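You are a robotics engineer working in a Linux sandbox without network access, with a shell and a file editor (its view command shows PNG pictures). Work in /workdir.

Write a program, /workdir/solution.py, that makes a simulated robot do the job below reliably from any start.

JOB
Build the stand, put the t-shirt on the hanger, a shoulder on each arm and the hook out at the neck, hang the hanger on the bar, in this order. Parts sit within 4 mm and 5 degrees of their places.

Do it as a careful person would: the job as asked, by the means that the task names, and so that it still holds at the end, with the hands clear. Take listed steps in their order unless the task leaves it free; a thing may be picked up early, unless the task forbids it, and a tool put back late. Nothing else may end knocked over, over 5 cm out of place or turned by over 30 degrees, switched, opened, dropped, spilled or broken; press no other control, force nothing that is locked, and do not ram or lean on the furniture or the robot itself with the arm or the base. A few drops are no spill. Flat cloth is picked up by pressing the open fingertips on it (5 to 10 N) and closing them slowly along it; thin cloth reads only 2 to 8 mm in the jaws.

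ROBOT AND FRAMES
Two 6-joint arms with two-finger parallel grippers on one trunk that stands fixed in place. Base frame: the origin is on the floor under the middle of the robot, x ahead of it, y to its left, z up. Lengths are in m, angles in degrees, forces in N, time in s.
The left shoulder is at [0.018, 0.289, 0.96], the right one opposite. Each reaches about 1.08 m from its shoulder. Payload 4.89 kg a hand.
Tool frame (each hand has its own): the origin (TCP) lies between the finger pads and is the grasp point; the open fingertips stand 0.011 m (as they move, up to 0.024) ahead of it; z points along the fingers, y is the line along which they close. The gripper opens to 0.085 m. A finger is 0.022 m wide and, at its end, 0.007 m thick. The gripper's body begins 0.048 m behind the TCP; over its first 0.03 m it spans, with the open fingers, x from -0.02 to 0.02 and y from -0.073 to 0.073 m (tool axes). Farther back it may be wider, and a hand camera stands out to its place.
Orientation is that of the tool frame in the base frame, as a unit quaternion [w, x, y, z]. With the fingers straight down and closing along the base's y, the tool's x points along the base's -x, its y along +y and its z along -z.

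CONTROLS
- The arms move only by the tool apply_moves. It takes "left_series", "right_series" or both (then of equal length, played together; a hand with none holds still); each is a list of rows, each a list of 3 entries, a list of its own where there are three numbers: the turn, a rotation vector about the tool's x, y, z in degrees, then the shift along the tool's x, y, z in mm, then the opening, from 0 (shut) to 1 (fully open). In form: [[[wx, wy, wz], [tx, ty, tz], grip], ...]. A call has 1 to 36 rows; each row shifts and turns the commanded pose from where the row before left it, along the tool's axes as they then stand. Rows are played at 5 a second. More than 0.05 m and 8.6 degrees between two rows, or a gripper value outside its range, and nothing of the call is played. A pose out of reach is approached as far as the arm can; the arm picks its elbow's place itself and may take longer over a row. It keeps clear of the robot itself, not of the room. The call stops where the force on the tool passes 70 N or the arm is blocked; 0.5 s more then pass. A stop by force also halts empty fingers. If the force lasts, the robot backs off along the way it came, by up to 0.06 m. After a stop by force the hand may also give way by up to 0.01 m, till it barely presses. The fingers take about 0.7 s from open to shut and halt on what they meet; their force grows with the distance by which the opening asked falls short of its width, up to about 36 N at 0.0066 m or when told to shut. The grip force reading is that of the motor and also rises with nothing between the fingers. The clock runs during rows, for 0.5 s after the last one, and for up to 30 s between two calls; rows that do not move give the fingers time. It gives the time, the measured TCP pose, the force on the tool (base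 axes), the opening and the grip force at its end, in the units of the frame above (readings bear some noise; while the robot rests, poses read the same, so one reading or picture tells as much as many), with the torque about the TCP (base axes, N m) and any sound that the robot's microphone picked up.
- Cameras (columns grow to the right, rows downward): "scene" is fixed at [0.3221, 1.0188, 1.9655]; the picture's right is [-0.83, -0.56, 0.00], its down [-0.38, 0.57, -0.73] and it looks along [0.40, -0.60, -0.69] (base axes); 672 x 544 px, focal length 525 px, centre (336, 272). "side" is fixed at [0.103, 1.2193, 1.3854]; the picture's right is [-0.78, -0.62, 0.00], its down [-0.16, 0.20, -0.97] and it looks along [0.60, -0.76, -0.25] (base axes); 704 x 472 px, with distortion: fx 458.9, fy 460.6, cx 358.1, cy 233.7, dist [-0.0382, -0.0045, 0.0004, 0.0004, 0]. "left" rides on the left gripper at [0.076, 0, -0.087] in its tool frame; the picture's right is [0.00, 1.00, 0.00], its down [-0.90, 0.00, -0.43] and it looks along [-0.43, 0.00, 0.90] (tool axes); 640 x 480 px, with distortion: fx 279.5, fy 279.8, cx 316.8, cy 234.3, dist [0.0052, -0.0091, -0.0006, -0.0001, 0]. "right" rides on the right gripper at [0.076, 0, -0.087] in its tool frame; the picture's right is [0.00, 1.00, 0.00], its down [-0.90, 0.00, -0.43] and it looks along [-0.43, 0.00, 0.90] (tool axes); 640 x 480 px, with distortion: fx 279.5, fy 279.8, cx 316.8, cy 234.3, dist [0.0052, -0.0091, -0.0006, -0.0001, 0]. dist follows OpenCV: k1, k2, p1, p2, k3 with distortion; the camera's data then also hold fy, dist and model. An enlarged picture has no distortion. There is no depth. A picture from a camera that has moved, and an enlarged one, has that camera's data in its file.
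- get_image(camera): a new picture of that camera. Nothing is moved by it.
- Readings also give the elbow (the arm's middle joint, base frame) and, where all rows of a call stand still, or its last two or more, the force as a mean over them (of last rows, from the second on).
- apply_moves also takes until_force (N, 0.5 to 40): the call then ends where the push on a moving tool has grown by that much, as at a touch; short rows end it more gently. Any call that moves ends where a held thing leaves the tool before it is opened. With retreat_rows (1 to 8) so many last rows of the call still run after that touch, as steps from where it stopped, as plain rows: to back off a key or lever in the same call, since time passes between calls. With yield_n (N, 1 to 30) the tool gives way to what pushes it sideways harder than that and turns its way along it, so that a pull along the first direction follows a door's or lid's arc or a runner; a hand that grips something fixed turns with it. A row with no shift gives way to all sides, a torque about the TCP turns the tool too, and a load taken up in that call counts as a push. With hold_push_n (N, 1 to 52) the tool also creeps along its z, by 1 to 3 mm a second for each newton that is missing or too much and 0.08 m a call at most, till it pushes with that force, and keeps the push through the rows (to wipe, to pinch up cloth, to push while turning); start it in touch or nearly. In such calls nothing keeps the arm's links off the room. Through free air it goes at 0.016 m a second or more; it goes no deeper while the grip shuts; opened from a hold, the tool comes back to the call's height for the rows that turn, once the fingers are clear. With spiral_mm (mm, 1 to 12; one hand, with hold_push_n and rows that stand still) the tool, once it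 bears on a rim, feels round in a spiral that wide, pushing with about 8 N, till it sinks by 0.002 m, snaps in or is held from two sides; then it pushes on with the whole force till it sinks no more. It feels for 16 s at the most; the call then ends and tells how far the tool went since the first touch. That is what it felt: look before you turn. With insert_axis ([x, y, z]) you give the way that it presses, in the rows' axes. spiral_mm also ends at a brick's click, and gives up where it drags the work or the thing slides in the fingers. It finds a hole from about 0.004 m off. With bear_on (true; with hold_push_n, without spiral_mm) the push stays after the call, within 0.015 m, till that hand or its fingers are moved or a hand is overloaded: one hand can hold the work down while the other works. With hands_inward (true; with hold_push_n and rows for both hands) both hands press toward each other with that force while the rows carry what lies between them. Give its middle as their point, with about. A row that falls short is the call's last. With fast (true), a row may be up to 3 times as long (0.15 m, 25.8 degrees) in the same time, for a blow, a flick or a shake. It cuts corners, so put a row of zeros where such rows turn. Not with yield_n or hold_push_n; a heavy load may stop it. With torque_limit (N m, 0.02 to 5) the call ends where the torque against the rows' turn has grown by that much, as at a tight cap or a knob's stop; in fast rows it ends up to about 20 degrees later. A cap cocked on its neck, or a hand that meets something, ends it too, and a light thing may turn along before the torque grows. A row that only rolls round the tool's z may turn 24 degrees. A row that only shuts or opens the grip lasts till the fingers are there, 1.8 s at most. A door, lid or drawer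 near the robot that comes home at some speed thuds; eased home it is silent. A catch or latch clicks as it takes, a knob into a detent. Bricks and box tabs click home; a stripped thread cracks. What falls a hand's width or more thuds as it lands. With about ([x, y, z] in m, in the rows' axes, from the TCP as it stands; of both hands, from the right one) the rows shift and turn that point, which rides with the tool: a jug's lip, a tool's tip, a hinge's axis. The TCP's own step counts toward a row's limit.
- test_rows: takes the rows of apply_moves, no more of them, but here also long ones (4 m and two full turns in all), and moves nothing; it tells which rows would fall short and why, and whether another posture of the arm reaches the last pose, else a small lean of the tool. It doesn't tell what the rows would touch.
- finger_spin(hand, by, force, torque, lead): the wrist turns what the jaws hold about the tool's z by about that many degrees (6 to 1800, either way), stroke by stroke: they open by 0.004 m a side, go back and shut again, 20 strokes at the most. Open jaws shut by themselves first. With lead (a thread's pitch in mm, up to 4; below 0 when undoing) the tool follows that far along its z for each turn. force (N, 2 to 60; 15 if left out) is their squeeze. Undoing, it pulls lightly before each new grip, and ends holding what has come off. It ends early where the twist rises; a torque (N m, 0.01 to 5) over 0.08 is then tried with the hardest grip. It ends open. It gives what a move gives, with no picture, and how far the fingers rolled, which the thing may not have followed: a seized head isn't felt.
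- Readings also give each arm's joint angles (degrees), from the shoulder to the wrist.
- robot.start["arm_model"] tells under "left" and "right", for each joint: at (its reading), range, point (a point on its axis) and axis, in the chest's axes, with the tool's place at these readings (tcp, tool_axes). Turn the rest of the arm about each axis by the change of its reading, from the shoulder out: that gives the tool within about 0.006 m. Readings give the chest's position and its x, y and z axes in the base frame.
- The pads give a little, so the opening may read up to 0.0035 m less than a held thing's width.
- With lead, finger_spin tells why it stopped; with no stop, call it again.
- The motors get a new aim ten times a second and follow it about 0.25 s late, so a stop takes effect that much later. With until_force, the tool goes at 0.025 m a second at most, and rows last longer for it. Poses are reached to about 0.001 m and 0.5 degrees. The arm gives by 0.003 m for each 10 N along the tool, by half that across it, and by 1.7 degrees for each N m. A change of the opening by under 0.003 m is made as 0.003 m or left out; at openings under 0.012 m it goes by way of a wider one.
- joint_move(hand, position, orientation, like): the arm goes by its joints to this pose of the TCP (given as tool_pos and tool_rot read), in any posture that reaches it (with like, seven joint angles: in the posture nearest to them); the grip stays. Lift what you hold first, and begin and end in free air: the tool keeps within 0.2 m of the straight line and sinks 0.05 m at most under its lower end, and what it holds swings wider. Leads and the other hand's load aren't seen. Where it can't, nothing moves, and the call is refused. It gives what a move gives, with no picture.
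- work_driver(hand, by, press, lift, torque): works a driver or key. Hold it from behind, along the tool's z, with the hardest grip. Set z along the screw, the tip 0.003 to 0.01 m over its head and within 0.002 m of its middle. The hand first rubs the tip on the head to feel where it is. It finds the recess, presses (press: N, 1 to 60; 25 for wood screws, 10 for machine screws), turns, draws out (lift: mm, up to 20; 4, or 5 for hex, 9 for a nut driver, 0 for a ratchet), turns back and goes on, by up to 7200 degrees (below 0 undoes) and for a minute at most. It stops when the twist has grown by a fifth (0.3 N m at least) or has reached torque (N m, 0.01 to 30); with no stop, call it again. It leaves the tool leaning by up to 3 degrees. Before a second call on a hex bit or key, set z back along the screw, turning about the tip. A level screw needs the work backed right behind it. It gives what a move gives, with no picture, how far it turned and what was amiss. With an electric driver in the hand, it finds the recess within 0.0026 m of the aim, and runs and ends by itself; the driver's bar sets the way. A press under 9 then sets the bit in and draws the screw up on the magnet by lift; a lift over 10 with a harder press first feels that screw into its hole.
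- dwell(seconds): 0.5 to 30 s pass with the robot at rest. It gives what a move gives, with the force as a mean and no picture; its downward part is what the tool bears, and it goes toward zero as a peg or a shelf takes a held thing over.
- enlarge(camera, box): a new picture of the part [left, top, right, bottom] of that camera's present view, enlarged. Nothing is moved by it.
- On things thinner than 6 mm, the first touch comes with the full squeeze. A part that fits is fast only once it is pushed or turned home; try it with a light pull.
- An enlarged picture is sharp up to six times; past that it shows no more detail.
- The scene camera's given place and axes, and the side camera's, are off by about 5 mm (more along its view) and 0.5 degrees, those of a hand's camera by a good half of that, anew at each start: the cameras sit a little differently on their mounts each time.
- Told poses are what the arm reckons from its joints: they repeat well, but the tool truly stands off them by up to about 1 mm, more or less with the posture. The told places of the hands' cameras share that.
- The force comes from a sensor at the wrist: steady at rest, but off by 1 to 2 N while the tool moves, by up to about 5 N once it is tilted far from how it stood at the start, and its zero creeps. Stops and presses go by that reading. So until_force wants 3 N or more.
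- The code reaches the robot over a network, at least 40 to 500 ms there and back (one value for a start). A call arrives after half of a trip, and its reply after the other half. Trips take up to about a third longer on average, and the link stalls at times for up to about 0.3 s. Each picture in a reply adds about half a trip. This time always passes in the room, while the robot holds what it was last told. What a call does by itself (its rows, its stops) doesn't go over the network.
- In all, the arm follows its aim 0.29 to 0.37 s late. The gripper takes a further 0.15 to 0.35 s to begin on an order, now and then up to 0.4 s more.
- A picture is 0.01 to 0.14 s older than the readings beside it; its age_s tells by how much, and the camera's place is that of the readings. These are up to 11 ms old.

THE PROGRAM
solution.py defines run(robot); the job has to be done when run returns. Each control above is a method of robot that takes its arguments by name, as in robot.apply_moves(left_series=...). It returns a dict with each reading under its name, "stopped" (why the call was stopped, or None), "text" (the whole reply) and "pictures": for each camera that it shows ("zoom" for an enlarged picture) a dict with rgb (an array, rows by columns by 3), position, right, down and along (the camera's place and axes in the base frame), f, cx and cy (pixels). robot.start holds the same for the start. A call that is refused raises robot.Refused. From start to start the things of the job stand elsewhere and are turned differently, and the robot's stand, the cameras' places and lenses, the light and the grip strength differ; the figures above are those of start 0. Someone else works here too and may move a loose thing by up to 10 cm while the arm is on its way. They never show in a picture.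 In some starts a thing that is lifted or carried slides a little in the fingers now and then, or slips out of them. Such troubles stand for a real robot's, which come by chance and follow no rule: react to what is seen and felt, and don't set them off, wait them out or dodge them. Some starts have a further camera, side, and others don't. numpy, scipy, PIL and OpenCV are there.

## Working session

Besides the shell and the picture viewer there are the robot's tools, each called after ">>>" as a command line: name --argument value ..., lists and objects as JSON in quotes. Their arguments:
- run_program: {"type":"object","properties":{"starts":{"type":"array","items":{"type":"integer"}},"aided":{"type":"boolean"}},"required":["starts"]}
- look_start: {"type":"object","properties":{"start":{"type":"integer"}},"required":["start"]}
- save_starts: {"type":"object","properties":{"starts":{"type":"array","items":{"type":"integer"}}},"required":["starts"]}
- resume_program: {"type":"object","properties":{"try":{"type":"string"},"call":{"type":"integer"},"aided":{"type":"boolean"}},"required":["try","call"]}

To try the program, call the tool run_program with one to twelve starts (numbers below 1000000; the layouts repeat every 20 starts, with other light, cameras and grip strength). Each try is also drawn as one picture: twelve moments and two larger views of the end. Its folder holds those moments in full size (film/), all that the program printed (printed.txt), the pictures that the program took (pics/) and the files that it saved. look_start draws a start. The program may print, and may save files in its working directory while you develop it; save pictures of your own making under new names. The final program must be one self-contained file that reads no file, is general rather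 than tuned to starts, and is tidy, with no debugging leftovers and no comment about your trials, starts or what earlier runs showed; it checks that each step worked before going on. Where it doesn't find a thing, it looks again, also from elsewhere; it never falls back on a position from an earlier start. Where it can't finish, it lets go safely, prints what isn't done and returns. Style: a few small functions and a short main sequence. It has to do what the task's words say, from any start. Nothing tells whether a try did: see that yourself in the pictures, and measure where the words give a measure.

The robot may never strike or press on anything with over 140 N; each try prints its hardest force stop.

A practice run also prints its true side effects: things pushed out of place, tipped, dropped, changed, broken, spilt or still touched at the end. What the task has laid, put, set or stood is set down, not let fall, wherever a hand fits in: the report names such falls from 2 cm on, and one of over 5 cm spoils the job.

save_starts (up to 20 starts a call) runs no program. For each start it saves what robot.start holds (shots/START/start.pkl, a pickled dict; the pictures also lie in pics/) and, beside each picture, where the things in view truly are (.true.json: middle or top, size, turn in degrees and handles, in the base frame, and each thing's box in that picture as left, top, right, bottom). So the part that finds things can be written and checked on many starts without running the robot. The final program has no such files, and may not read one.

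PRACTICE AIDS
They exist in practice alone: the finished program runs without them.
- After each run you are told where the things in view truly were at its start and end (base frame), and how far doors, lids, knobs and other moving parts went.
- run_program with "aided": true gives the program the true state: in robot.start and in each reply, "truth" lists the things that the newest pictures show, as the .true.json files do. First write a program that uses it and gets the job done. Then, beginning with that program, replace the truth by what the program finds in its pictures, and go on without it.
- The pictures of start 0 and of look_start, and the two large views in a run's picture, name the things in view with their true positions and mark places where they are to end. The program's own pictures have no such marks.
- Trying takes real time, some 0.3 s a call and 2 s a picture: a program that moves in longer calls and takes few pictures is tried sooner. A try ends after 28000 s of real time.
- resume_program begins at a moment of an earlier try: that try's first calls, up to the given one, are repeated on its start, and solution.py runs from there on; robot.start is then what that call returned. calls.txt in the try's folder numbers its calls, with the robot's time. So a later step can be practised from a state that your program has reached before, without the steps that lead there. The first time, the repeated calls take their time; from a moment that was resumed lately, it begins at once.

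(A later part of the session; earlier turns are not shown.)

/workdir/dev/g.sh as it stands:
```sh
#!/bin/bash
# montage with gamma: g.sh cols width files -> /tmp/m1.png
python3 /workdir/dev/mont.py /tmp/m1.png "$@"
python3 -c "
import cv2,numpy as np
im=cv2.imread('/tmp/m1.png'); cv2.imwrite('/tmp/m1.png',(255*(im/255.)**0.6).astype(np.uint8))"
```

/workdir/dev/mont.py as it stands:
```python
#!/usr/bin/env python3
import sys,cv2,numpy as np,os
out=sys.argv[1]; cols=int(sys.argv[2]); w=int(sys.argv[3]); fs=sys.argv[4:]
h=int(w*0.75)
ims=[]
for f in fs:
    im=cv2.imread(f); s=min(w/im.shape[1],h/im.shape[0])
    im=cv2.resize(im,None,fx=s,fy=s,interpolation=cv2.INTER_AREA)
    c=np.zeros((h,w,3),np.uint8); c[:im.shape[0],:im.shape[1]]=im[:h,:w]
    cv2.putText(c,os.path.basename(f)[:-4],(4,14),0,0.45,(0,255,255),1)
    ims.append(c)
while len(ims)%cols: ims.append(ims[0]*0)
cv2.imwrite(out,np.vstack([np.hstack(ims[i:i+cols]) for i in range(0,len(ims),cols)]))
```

```bash
cd /workdir; for s in 11 18 12; do echo == $s; cut -c1-230 runs/017_start$s/log.txt; done; for s in 0 14 15 16 1 3 13 10 5; do echo -n "$s: "; grep grasp runs/017_start$s/log.txt | cut -c1-40; done; R=runs/017_start18; dev/g.sh 4 480 $R/{es,fs,gs,hs,i0s,i1s,i2s,i3s,i4s,i5s,i7s,zs}.png
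```

```text
== 11
t=20.1 a roll 29.131948550254435 gaps 0.0021 0.0851 F [ 1.   1.3 -1.2] [-3.3 -0.7 -0.1] T [-0.17, 0.12, -0.04] neck [0.626, 0.183, 1.083] [(-98.0, 90)]
t=27.2 grasp gaps 0.0021 0.0018 F [ 0.2  0.9 -1.2] [-3.4 -0.3 -0.4] T [-0.14, 0.01, 0.0] neck [0.646, 0.181, 1.083] [(-98.0, 90)]
t=51.6 e gaps 0.0059 0.0018 F [-1.3  1.3 -3.6] [-0.5  0.  -2.1] T [-0.33, -0.39, -0.09] neck [0.481, -0.055, 1.239] [(45.0, 173)]
t=55.7 f gaps 0.0059 0.0018 F [ 2.1  4.8 -8.1] [-3.3 -2.8  2.2] T [-0.05, -0.58, -0.22] neck [0.479, -0.056, 1.24] [(45.0, 170)]
t=58.9 g gaps 0.0059 0.0018 F [-0.9  2.  -3.5] [-1.5 -0.3 -1.7] T [-0.24, -0.33, -0.12] neck [0.479, -0.057, 1.238] [(45.0, 172)]
t=62.2 h gaps 0.0059 0.0018 F [-1.4  2.  -2.9] [-1.1 -0.5 -1.7] T [-0.2, -0.27, -0.08] neck [0.477, -0.057, 1.238] [(45.0, 172)]
   None off L [-0.00091624 -0.00020153  0.00075513] R [ 0.      0.0002 -0.0004]
t=66.9 i0 gaps 0.0059 0.0018 F [-1.9  0.5 -1. ] [ 0.6  1.  -2.7] T [-0.35, -0.27, -0.13] neck [0.489, -0.043, 1.235] [(46.0, 103)]
   None off L [-0.00217623 -0.00146151  0.00159565] R [ 0.0016  0.0016 -0.0026]
t=70.5 i1 gaps 0.0059 0.0018 F [-8.  -5.   3.1] [ 6.2  6.7 -7.1] T [-0.58, -0.18, -0.15] neck [0.494, -0.036, 1.233] [(-137.0, 79)]
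   None off L [-0.0041859  -0.00547118 -0.001895  ] R [0.003  0.0034 0.0035]
t=75.5 i2 gaps 0.0063 0.0021 F [-21.4 -17.7  -6.2] [18.3 19.3  2.6] T [-0.54, -0.02, -0.17] neck [0.501, -0.028, 1.252] [(-136.0, 37)]
   None off L [-0.00213398 -0.00261927 -0.00094255] R [0.001  0.0012 0.0039]
t=78.9 i3 gaps 0.0073 0.0038 F [-26.6 -23.   -9.9] [24.4 24.9  6.3] T [-0.64, 0.09, -0.22] neck [0.499, -0.03, 1.25] [(-135.0, 34)]
   None off L [ 0.00564867  0.00526339 -0.00661509] R [-0.002  -0.0014  0.0103]
t=82.4 i4 gaps 0.0077 0.0053 F [-13.7 -10.2 -26.6] [11.9 11.8 22.4] T [-0.28, -0.25, -0.16] neck [0.494, -0.033, 1.255] [(-135.0, 37)]
   None off L [ 0.00930168  0.0097164  -0.00054973] R [-0.0057 -0.0056 -0.003 ]
t=85.5 i5 gaps 0.0088 0.0035 F [ 12.4  16.2 -25.6] [-8.7 -9.  21. ] T [0.07, -0.48, -0.1] neck [0.489, -0.039, 1.244] [(-135.0, 24)]
   stopped in row 7 (left hand): the force on the tool passed its limit at 83 N (the readings are from after the stop); the commanded pose is now the measured one off L [0.03112289 0.03663761 0.01708196] R [-0.0128 -0.0134 -0.0176
t=89.2 i6 gaps 0.0101 0.0024 F [-0.6  3.4 -5.7] [-2.1 -2.1  2.1] T [0.13, -0.55, -0.02] neck [0.48, -0.049, 1.232] [(-134.0, 17)]
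== 18
t=105.2 a roll 36.95217893122896 gaps 0.0021 0.0852 F [ 0.3 -0.3 -1.5] [-1.8  3.   0.2] T [0.03, 0.0, 0.0] neck [0.653, 0.19, 1.082] [(-81.0, 90)]
t=111.9 grasp gaps 0.0021 0.0015 F [ 0.5 -0.5 -1.4] [-1.4  3.   1.2] T [0.06, 0.02, 0.01] neck [0.674, 0.191, 1.083] [(-81.0, 90)]
t=136.2 e gaps 0.0063 0.0015 F [-0.4  0.5  0.3] [-0.2 -0.2 -0.2] T [-0.05, -0.07, -0.01] neck [0.579, 0.037, 0.815] [(9.0, 90)]
t=139.8 f gaps 0.0063 0.0015 F [-5.3  1.7 -1.6] [ 4.2 -1.6  1. ] T [-0.05, -0.54, -0.31] neck [0.581, 0.036, 0.816] [(24.0, 90)]
t=142.4 g gaps 0.0063 0.0015 F [-4.1  0.4 -3.9] [ 2.8 -0.5  3.5] T [0.23, -0.23, -0.27] neck [0.645, 0.027, 0.807] [(41.0, 89)]
t=144.9 h gaps 0.0063 0.0015 F [ 0.  -1.5  0.3] [-1.   1.2 -0.1] T [0.0, -0.05, -0.12] neck [0.676, 0.008, 0.788] [(54.0, 90)]
   None off L [-1.16658921e-04 -7.93916846e-05 -2.96344962e-04] R [-0.00035815  0.00014068 -0.0004    ]
t=148.7 i0 gaps 0.0063 0.0015 F [-0.3 -2.8 -1. ] [-0.5  2.7  1.3] T [0.0, -0.02, -0.14] neck [0.657, -0.037, 0.812] [(53.0, 88)]
   None off L [-9.16658921e-04 -3.37939168e-03 -9.63449621e-05] R [-0.00033084  0.00274104  0.0006    ]
t=151.6 i1 gaps 0.0063 0.0015 F [  0.3 -11.3  -1.3] [-1.1 13.4  1. ] T [-0.1, 0.05, -0.22] neck [0.636, -0.072, 0.812] [(51.0, 87)]
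   None off L [-0.00071666 -0.00607939  0.00050366] R [-0.00021969  0.00545164  0.001     ]
t=154.5 i2 gaps 0.0063 0.0021 F [ -1.3 -29.3  -1.6] [ 0.1 31.5 -0.5] T [-0.2, 0.05, -0.36] neck [0.617, -0.098, 0.813] [(50.0, 87)]
   None off L [-0.00101666 -0.00267939  0.00020366] R [0.00071183 0.00304209 0.002     ]
t=157.3 i3 gaps 0.0069 0.0021 F [ -4.3 -38.6  -2.1] [ 3.6 40.8 -0.1] T [-0.21, 0.09, -0.49] neck [0.599, -0.095, 0.81] [(49.0, 87)]
   None off L [-0.00181666 -0.00217939 -0.00069634] R [0.00040642 0.00252546 0.0005    ]
t=160.3 i4 gaps 0.0069 0.0021 F [ -8.7 -44.8  -2.6] [ 7.7 47.9  0.2] T [-0.18, 0.05, -0.56] neck [0.583, -0.097, 0.808] [(49.0, 87)]
   None off L [-5.16658921e-04 -7.93916846e-05 -8.96344962e-04] R [4.29852028e-04 2.28825455e-05 3.00000000e-04]
t=162.9 i5 gaps 0.0069 0.0021 F [-11.5 -43.4  -2.9] [10.7 46.4  0.1] T [-0.16, 0.11, -0.57] neck [0.568, -0.091, 0.809] [(50.0, 86)]
   None off L [0.00438334 0.01392061 0.00100366] R [ 0.00241825 -0.01262418 -0.0059    ]
t=166.5 i6 gaps 0.0069 0.0015 F [-1.4 -2.7 -0.2] [-0.2  5.5 -2.2] T [0.05, -0.06, -0.05] neck [0.567, -0.026, 0.828] [(51.0, 86)]
   None off L [0.00018334 0.00092061 0.00030366] R [-0.00144953 -0.00458627 -0.0011    ]
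t=169.5 i7 gaps 0.0069 0.0015 F [ 0.1  1.1 -0.8] [-0.6  1.2 -1.5] T [-0.05, 0.02, -0.01] neck [0.584, 0.049, 0.82] [(51.0, 87)]
t=175.2 y gaps 0.0069 0.0336 F [-0.2 -0.7 -0.5] [ 0.   0.2 -0.3] T [0.14, 0.0, -0.02] neck [0.574, 0.038, 0.804] [(51.0, 87)]
t=183.0 z gaps 0.0063 0.0336 F [ 0.6 -1.8 -3.6] [-0.9 -0.3  2.4] T [-0.06, -0.38, 0.12] neck [0.656, 0.296, 1.302] [(-114.0, 3)]
== 12
t=126.3 a roll 5.478638165418374 gaps 0.0019 0.0851 F [ 0.1 -0.8 -0.3] [ 3.8 -3.5  0.3] T [0.12, 0.01, 0.08] neck [0.651, 0.183, 1.084] [(-88.0, 90)]
t=135.2 grasp gaps 0.0019 0.0019 F [ 0.1 -0.7 -1. ] [ 3.9 -3.3  0.5] T [0.08, -0.02, 0.05] neck [0.668, 0.18, 1.086] [(-88.0, 90)]
t=161.2 e gaps 0.0067 0.0016 F [-1.   0.2 -0.3] [ 0.9 -1.8  0.8] T [-0.01, -0.1, -0.01] neck [0.606, 0.049, 0.822] [(9.0, 90)]
t=166.1 f gaps 0.0067 0.0016 F [-5.3  2.4 -0.7] [ 5.3 -3.9  0.6] T [-0.33, -0.68, -0.25] neck [0.607, 0.048, 0.821] [(24.0, 90)]
t=169.7 g gaps 0.0067 0.0016 F [-2.3  0.2 -3.7] [ 1.1 -2.   3.9] T [0.23, -0.01, -0.16] neck [0.667, 0.04, 0.817] [(41.0, 88)]
t=173.2 h gaps 0.0067 0.0016 F [-0.9 -0.1 -0.4] [ 0.4 -2.1  0.9] T [-0.01, -0.07, -0.02] neck [0.701, 0.02, 0.794] [(54.0, 90)]
   None off L [-0.00072315 -0.00025093  0.00013243] R [ 0.00034185 -0.00045932 -0.0003    ]
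t=177.8 i0 gaps 0.0067 0.0016 F [-1.4  0.8 -0.8] [ 2.8 -3.1  1.3] T [-0.08, -0.02, -0.14] neck [0.691, -0.028, 0.814] [(53.0, 86)]
   None off L [-3.23154316e-04  4.90681935e-05  3.24298244e-05] R [-6.16278735e-07  2.27102619e-04  5.00000000e-04]
t=181.4 i1 gaps 0.0064 0.0016 F [-1.9  1.2 -0.4] [ 3.  -3.4  0.5] T [-0.08, -0.11, -0.17] neck [0.662, -0.059, 0.81] [(53.0, 82)]
   None off L [-2.23154316e-04  1.49068193e-04 -6.75701756e-05] R [-0.0001066  -0.00017989 -0.0002    ]
t=185.3 i2 gaps 0.0064 0.0016 F [-0.9  0.2 -0.7] [ 2.5 -1.9 -0.3] T [-0.02, -0.07, -0.03] neck [0.641, -0.087, 0.809] [(55.0, 80)]
0: t=24.1 grasp gaps 0.0021 0.0018 F [-0.3 
14: t=26.0 grasp gaps 0.002 0.0 F [ 0.2  2.2
15: t=23.5 grasp gaps 0.0021 0.0015 F [ 0.1 
16: t=30.0 grasp gaps 0.0019 0.0016 F [-0.4 
1: t=26.8 grasp gaps 0.002 0.0016 F [ 0.6  
3: t=25.5 grasp gaps 0.0019 0.0019 F [ 0.2 
13: t=113.4 grasp gaps 0.0016 0.002 F [ 0.1 
10: t=129.3 grasp gaps 0.002 0.002 F [-0.1 -
5: t=125.3 grasp gaps 0.002 0.0015 F [ 1.2 
```

View /tmp/m1.png

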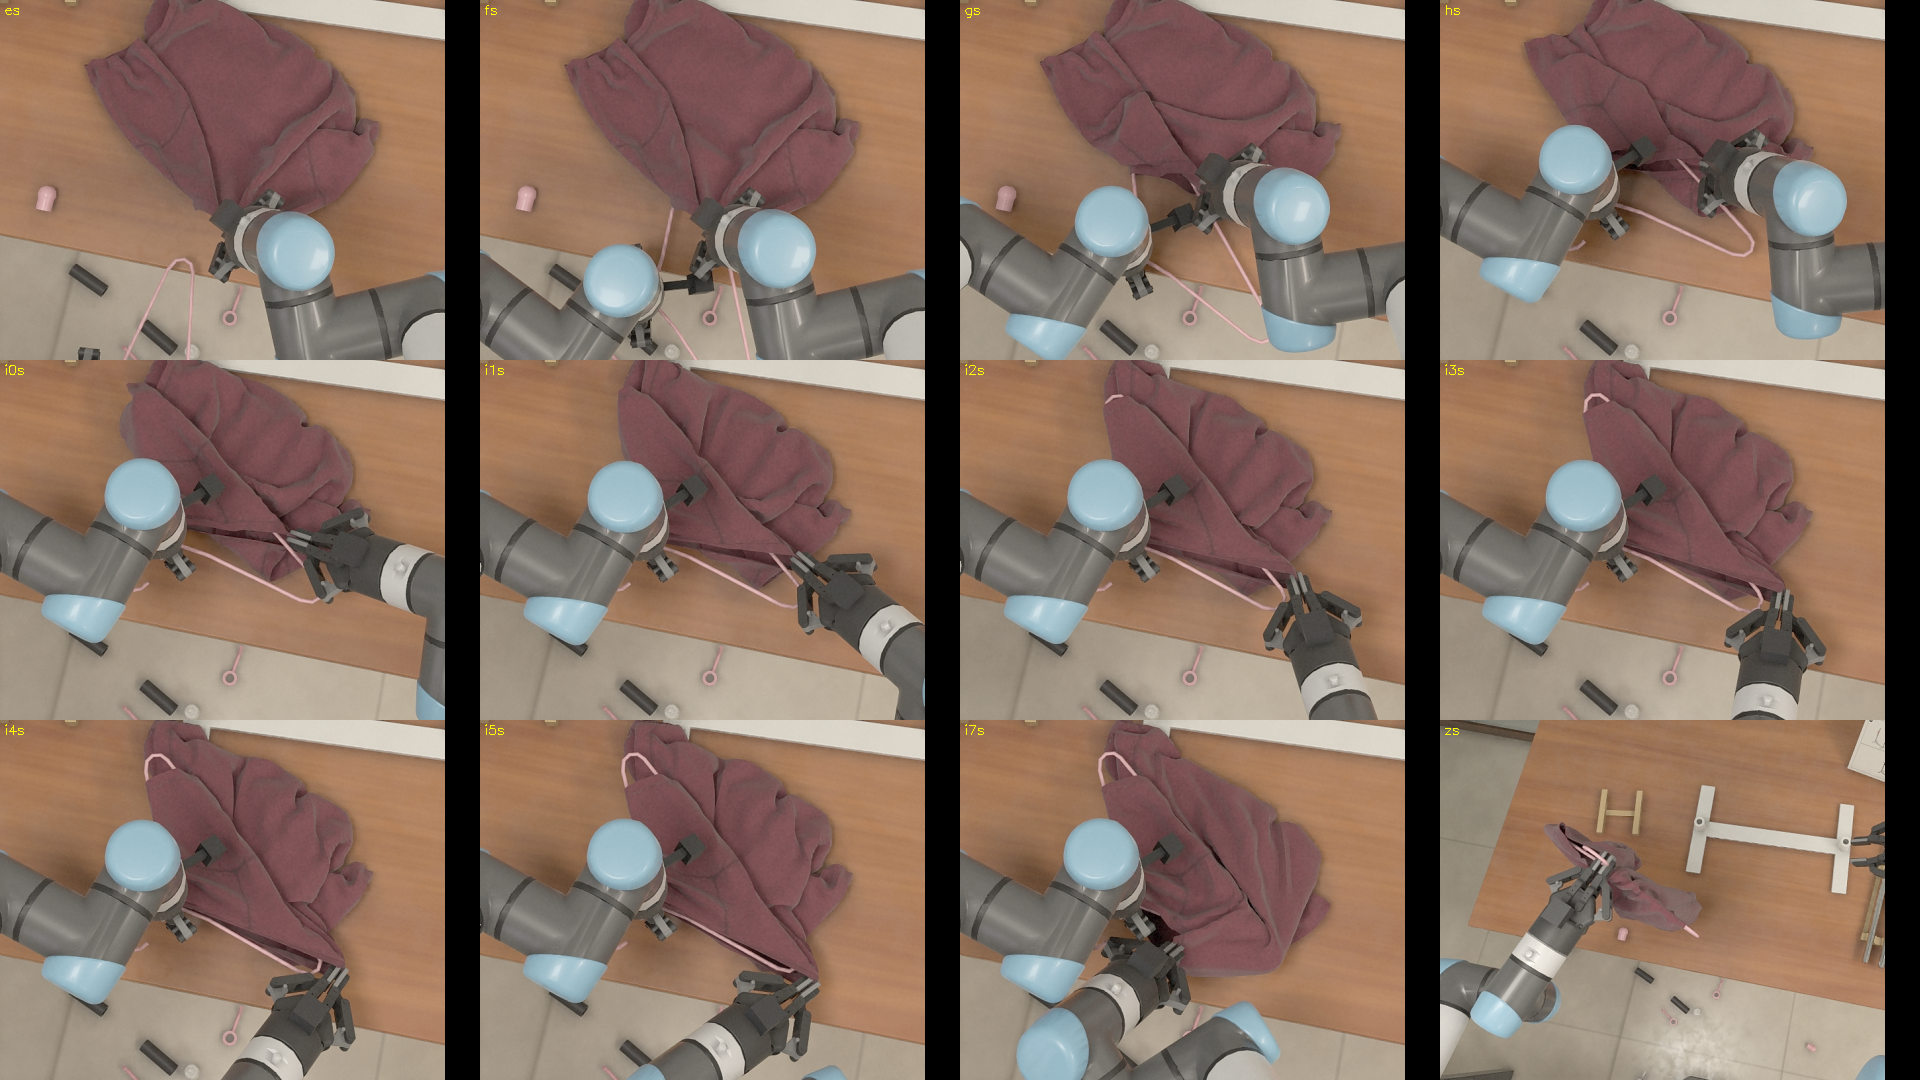

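```bash
cd /workdir
R=runs/017_start18; dev/g.sh 3 640 $R/{el,fl,gl,hl,i7s,ys,z,zl,zs}.png
```

```text
(no output)
```

View /tmp/m1.png

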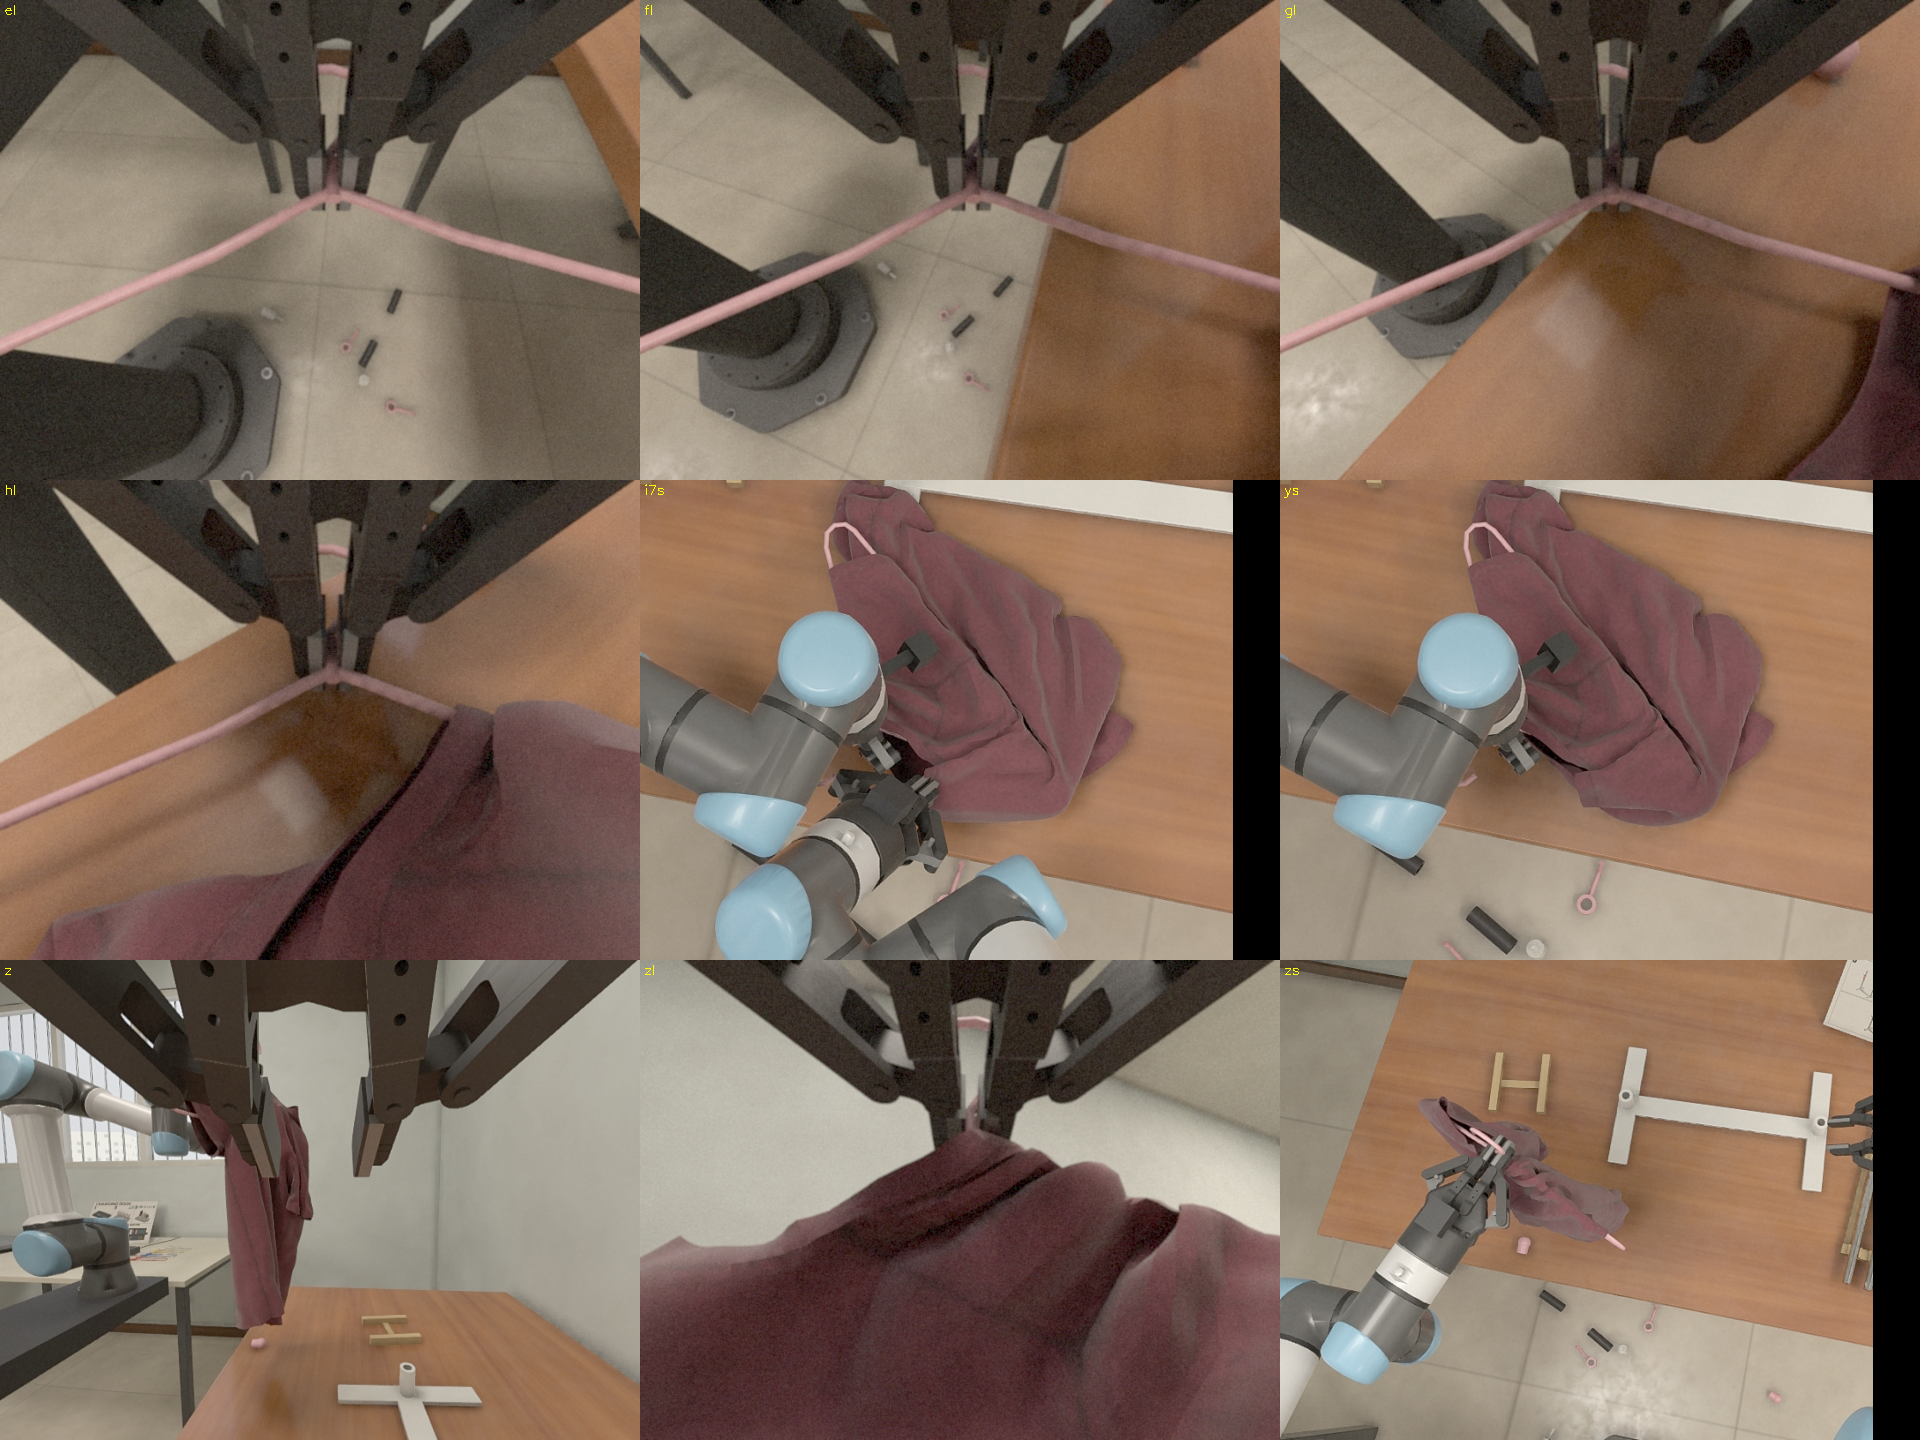

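```bash
cd /workdir; R=runs/017_start11; ls $R | tr '\n' ' '; dev/g.sh 4 480 $R/{es,fs,gs,hs,i0s,i1s,i2s,i3s,i4s,i5s,i6s,i2l}.png
```

```text
a.png b.png c.png calls.txt d.png e.png el.png es.png et.png f.png film film.png fl.png fs.png ft.png g.png gl.png gs.png gt.png h.png hl.png hs.png ht.png i0.png i0l.png i0s.png i0t.png i1.png i1l.png i1s.png i1t.png i2.png i2l.png i2s.png i2t.png i3.png i3l.png i3s.png i3t.png i4.png i4l.png i4s.png i4t.png i5.png i5l.png i5s.png i5t.png i6.png i6l.png i6s.png i6t.png log.txt pics printed.txt solution.py 
```

View /tmp/m1.png

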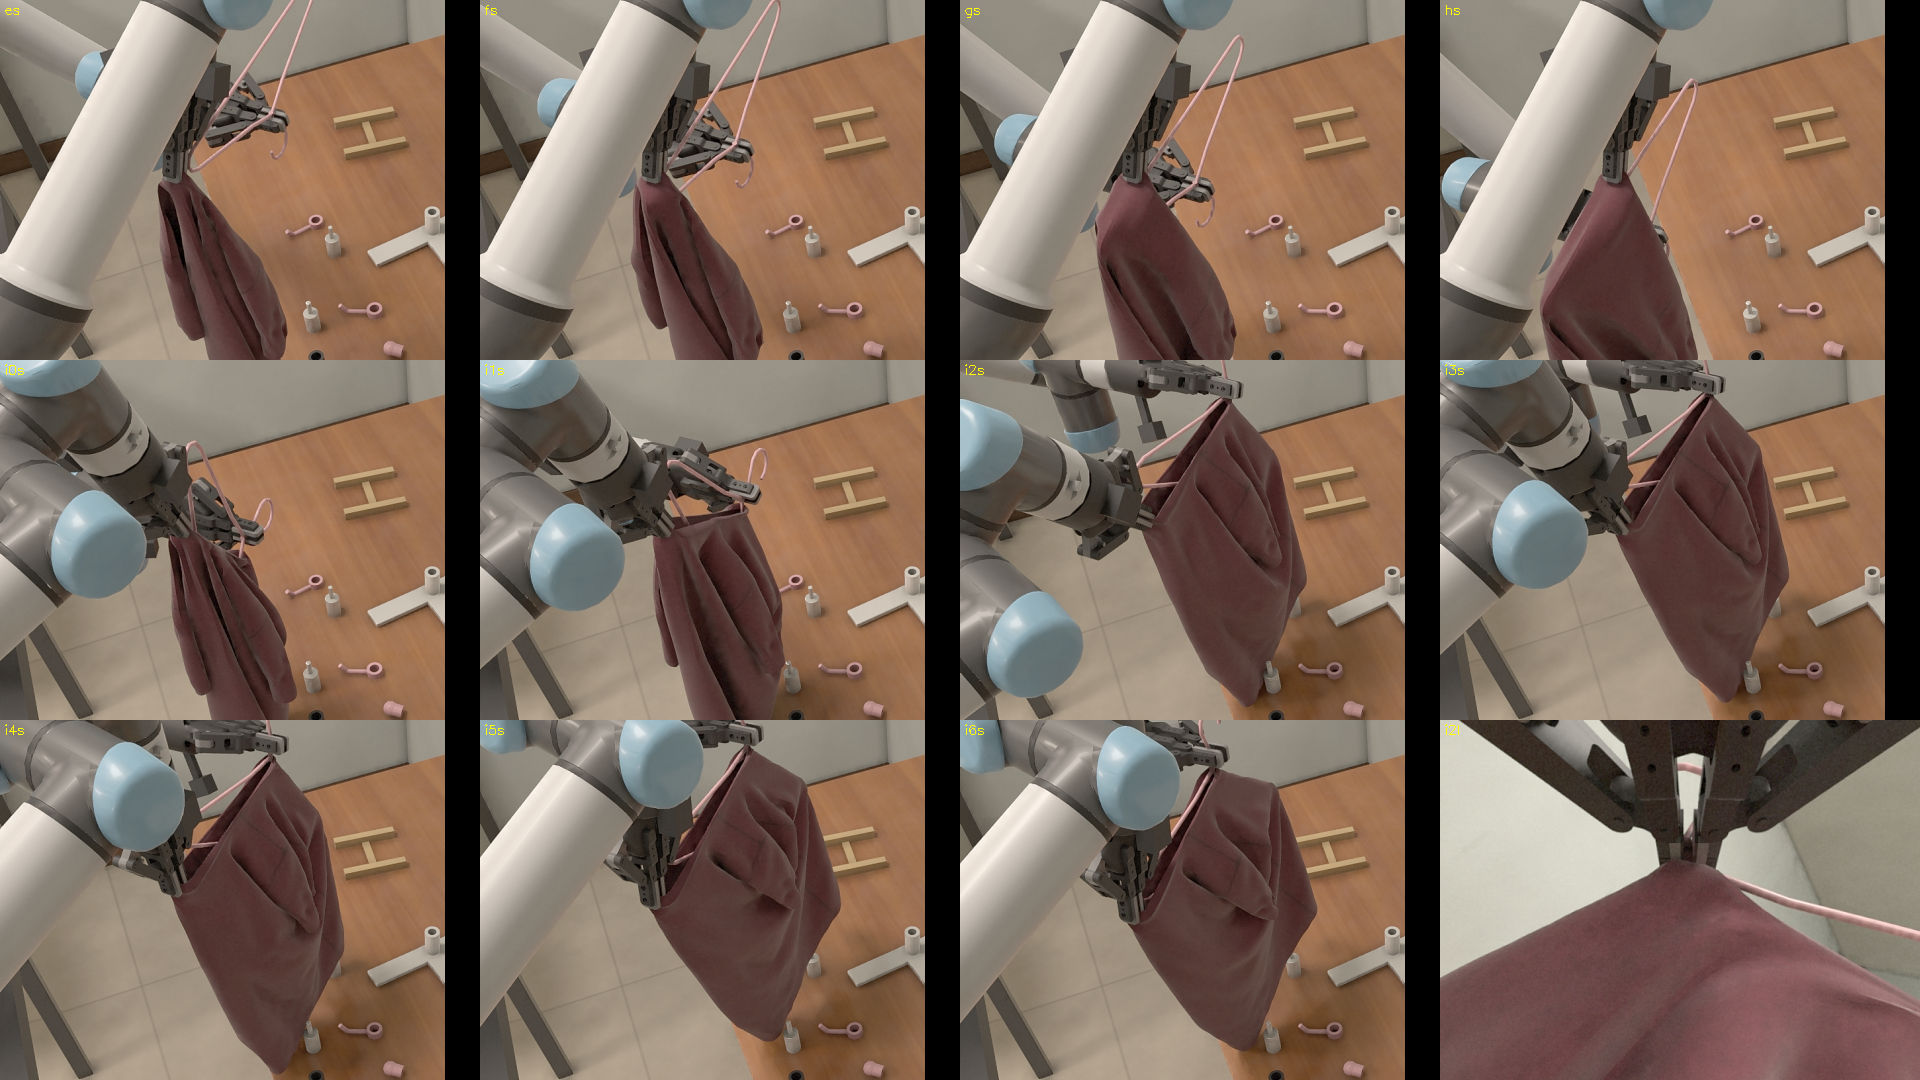

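```bash
cd /workdir; R=runs/017_start; for s in 0 15 16 1 3; do tail -1 $R$s/log.txt | cut -c1-200; done; for s in 13 10 5; do tail -2 $R$s/log.txt | cut -c1-200; done; dev/g.sh 4 480 ${R}{11,0,15,16,1,3}/e.png ${R}{11,16,1}/es.png ${R}16/et.png ${R}11/{f,g}.png
```

```text
t=44.0 e gaps 0.0063 0.0018 F [-1.1  2.8  3. ] [ 0.2  0.2 -0.4] T [0.3, 0.44, -0.25] neck [0.486, -0.052, 1.241] [(45.0, 159)]
t=43.5 e gaps 0.0063 0.0015 F [-0.2 -0.8  0.2] [-0.1 -1.5 -1.5] T [0.21, 0.1, 0.0] neck [0.48, -0.053, 1.256] [(45.0, 174)]
t=54.0 e gaps 0.0065 0.0016 F [ 2.2 -0.2 -0.2] [ 0.4  0.4 -1. ] T [0.01, 0.01, -0.14] neck [0.481, -0.047, 1.23] [(45.0, 166)]
t=49.9 e gaps 0.0064 0.0016 F [ 0.7 -1.9  0.1] [-0.4  0.3  1. ] T [0.05, 0.13, 0.16] neck [0.478, -0.051, 1.225] [(46.0, 174)]
t=46.5 e gaps 0.0065 0.0017 F [ 0.3  0.6 -0.6] [ 0.4  0.1 -0.5] T [-0.11, -0.08, -0.17] neck [0.486, -0.049, 1.24] [(45.0, 159)]
t=137.6 e gaps 0.0064 0.0016 F [-0.4  0.5  0.4] [-0.6  0.4 -0.1] T [-0.05, -0.05, -0.01] neck [0.632, 0.052, 0.791] [(10.0, 90)]
t=140.4 f gaps 0.0064 0.0016 F [-1.7 -0.1 -0.5] [0.6 1.4 1.1] T [0.04, -0.1, -0.16] neck [0.631, 0.052, 0.792] [(25.0, 89)]
t=158.3 f gaps 0.0064 0.002 F [-2.4  0.  -1.5] [ 1.6  0.3 -0.6] T [0.03, -0.23, -0.14] neck [0.585, 0.053, 0.804] [(23.0, 90)]
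t=161.4 g gaps 0.0064 0.002 F [ -6.3 -29.3  -9.3] [ 5.2 29.   6.9] T [3.2, -0.14, -2.34] neck [0.637, 0.047, 0.795] [(37.0, 86)]
t=152.5 e gaps 0.0065 0.0015 F [ 1.2 -0.5 -0.3] [ 0.1 -0.3  0.4] T [0.1, 0.18, 0.02] neck [0.593, 0.046, 0.787] [(9.0, 90)]
t=157.7 f gaps 0.0065 0.0015 F [-15.5   4.8  -0.7] [16.5 -5.1  1. ] T [-0.43, -1.57, -1.25] neck [0.596, 0.044, 0.788] [(21.0, 92)]
```

View /tmp/m1.png

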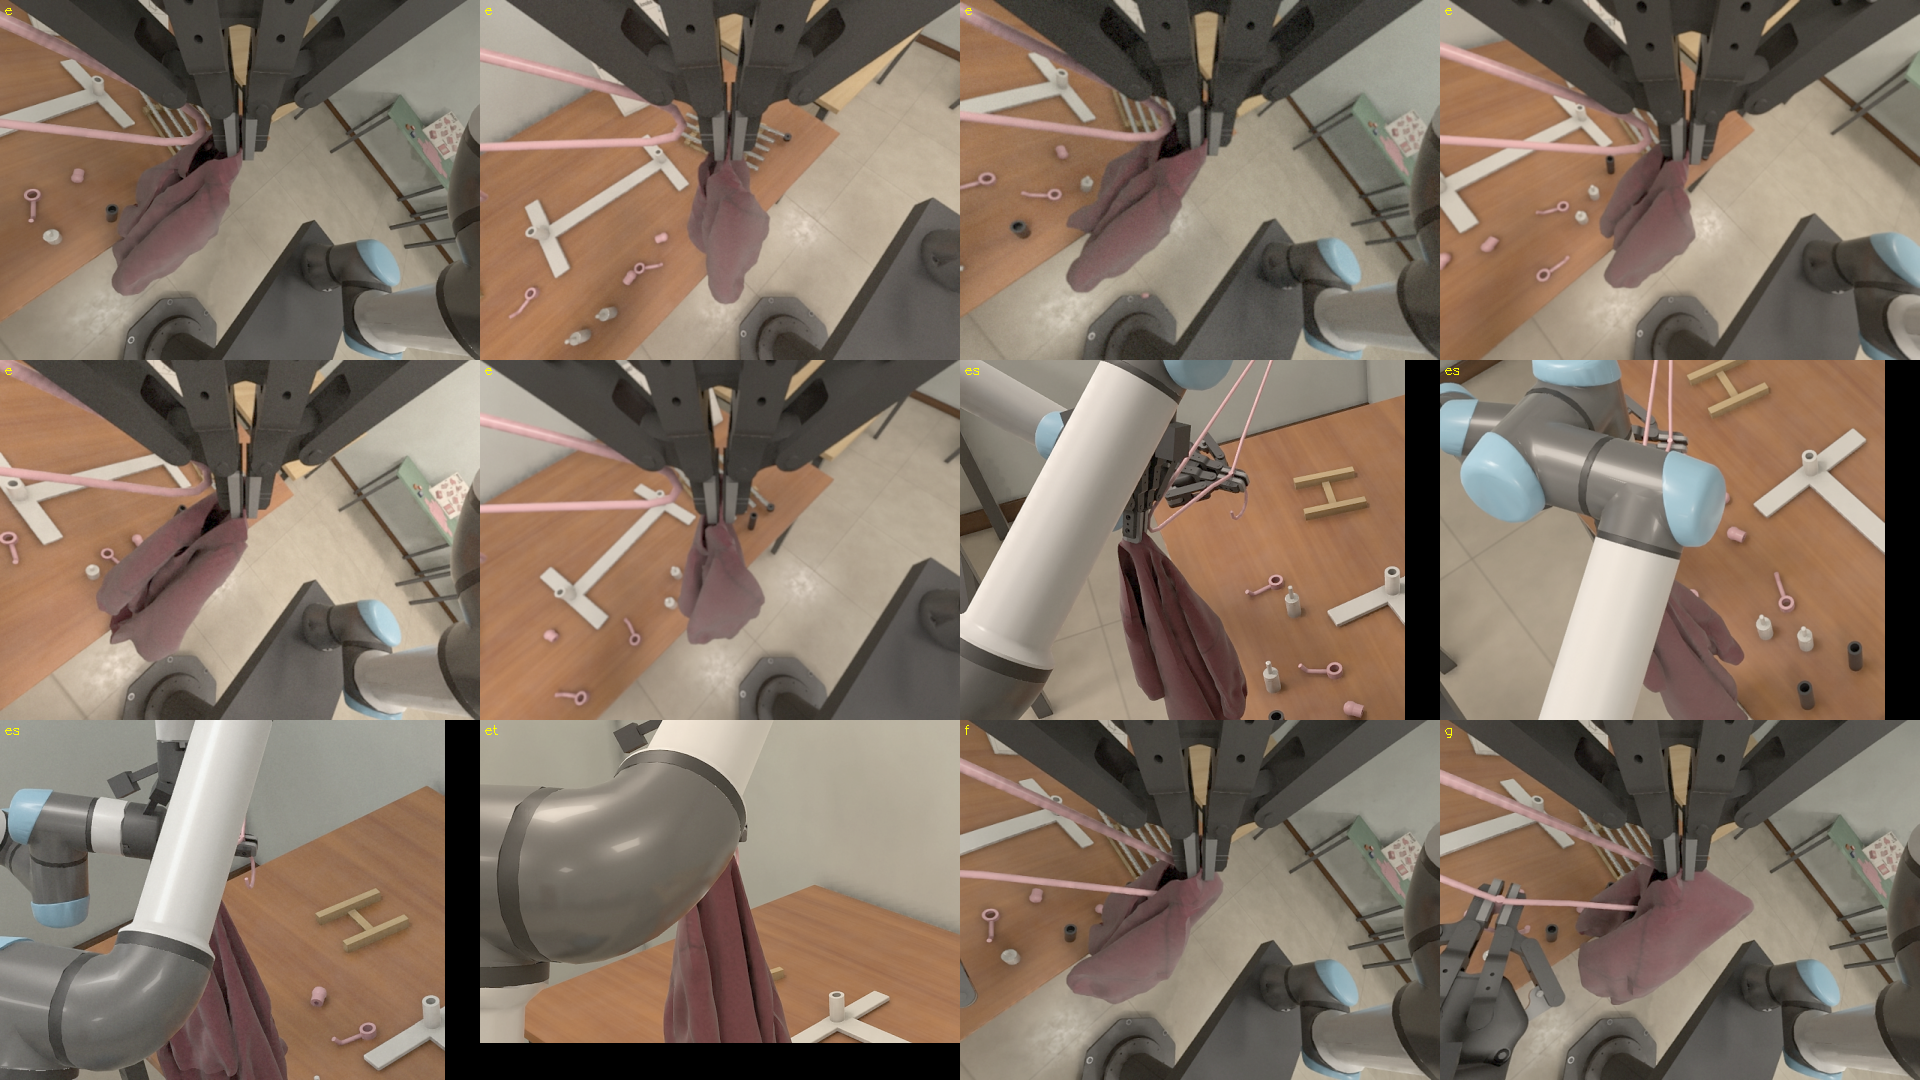

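```bash
cd /workdir; R=runs/017_start; dev/g.sh 4 480 ${R}18/{e,f,g,h}.png ${R}12/{e,f,g,h}.png ${R}10/{e,f,g}.png ${R}10/gs.png ${R}13/{e,f}.png ${R}5/{e,f}.png
```

```text
(no output)
```

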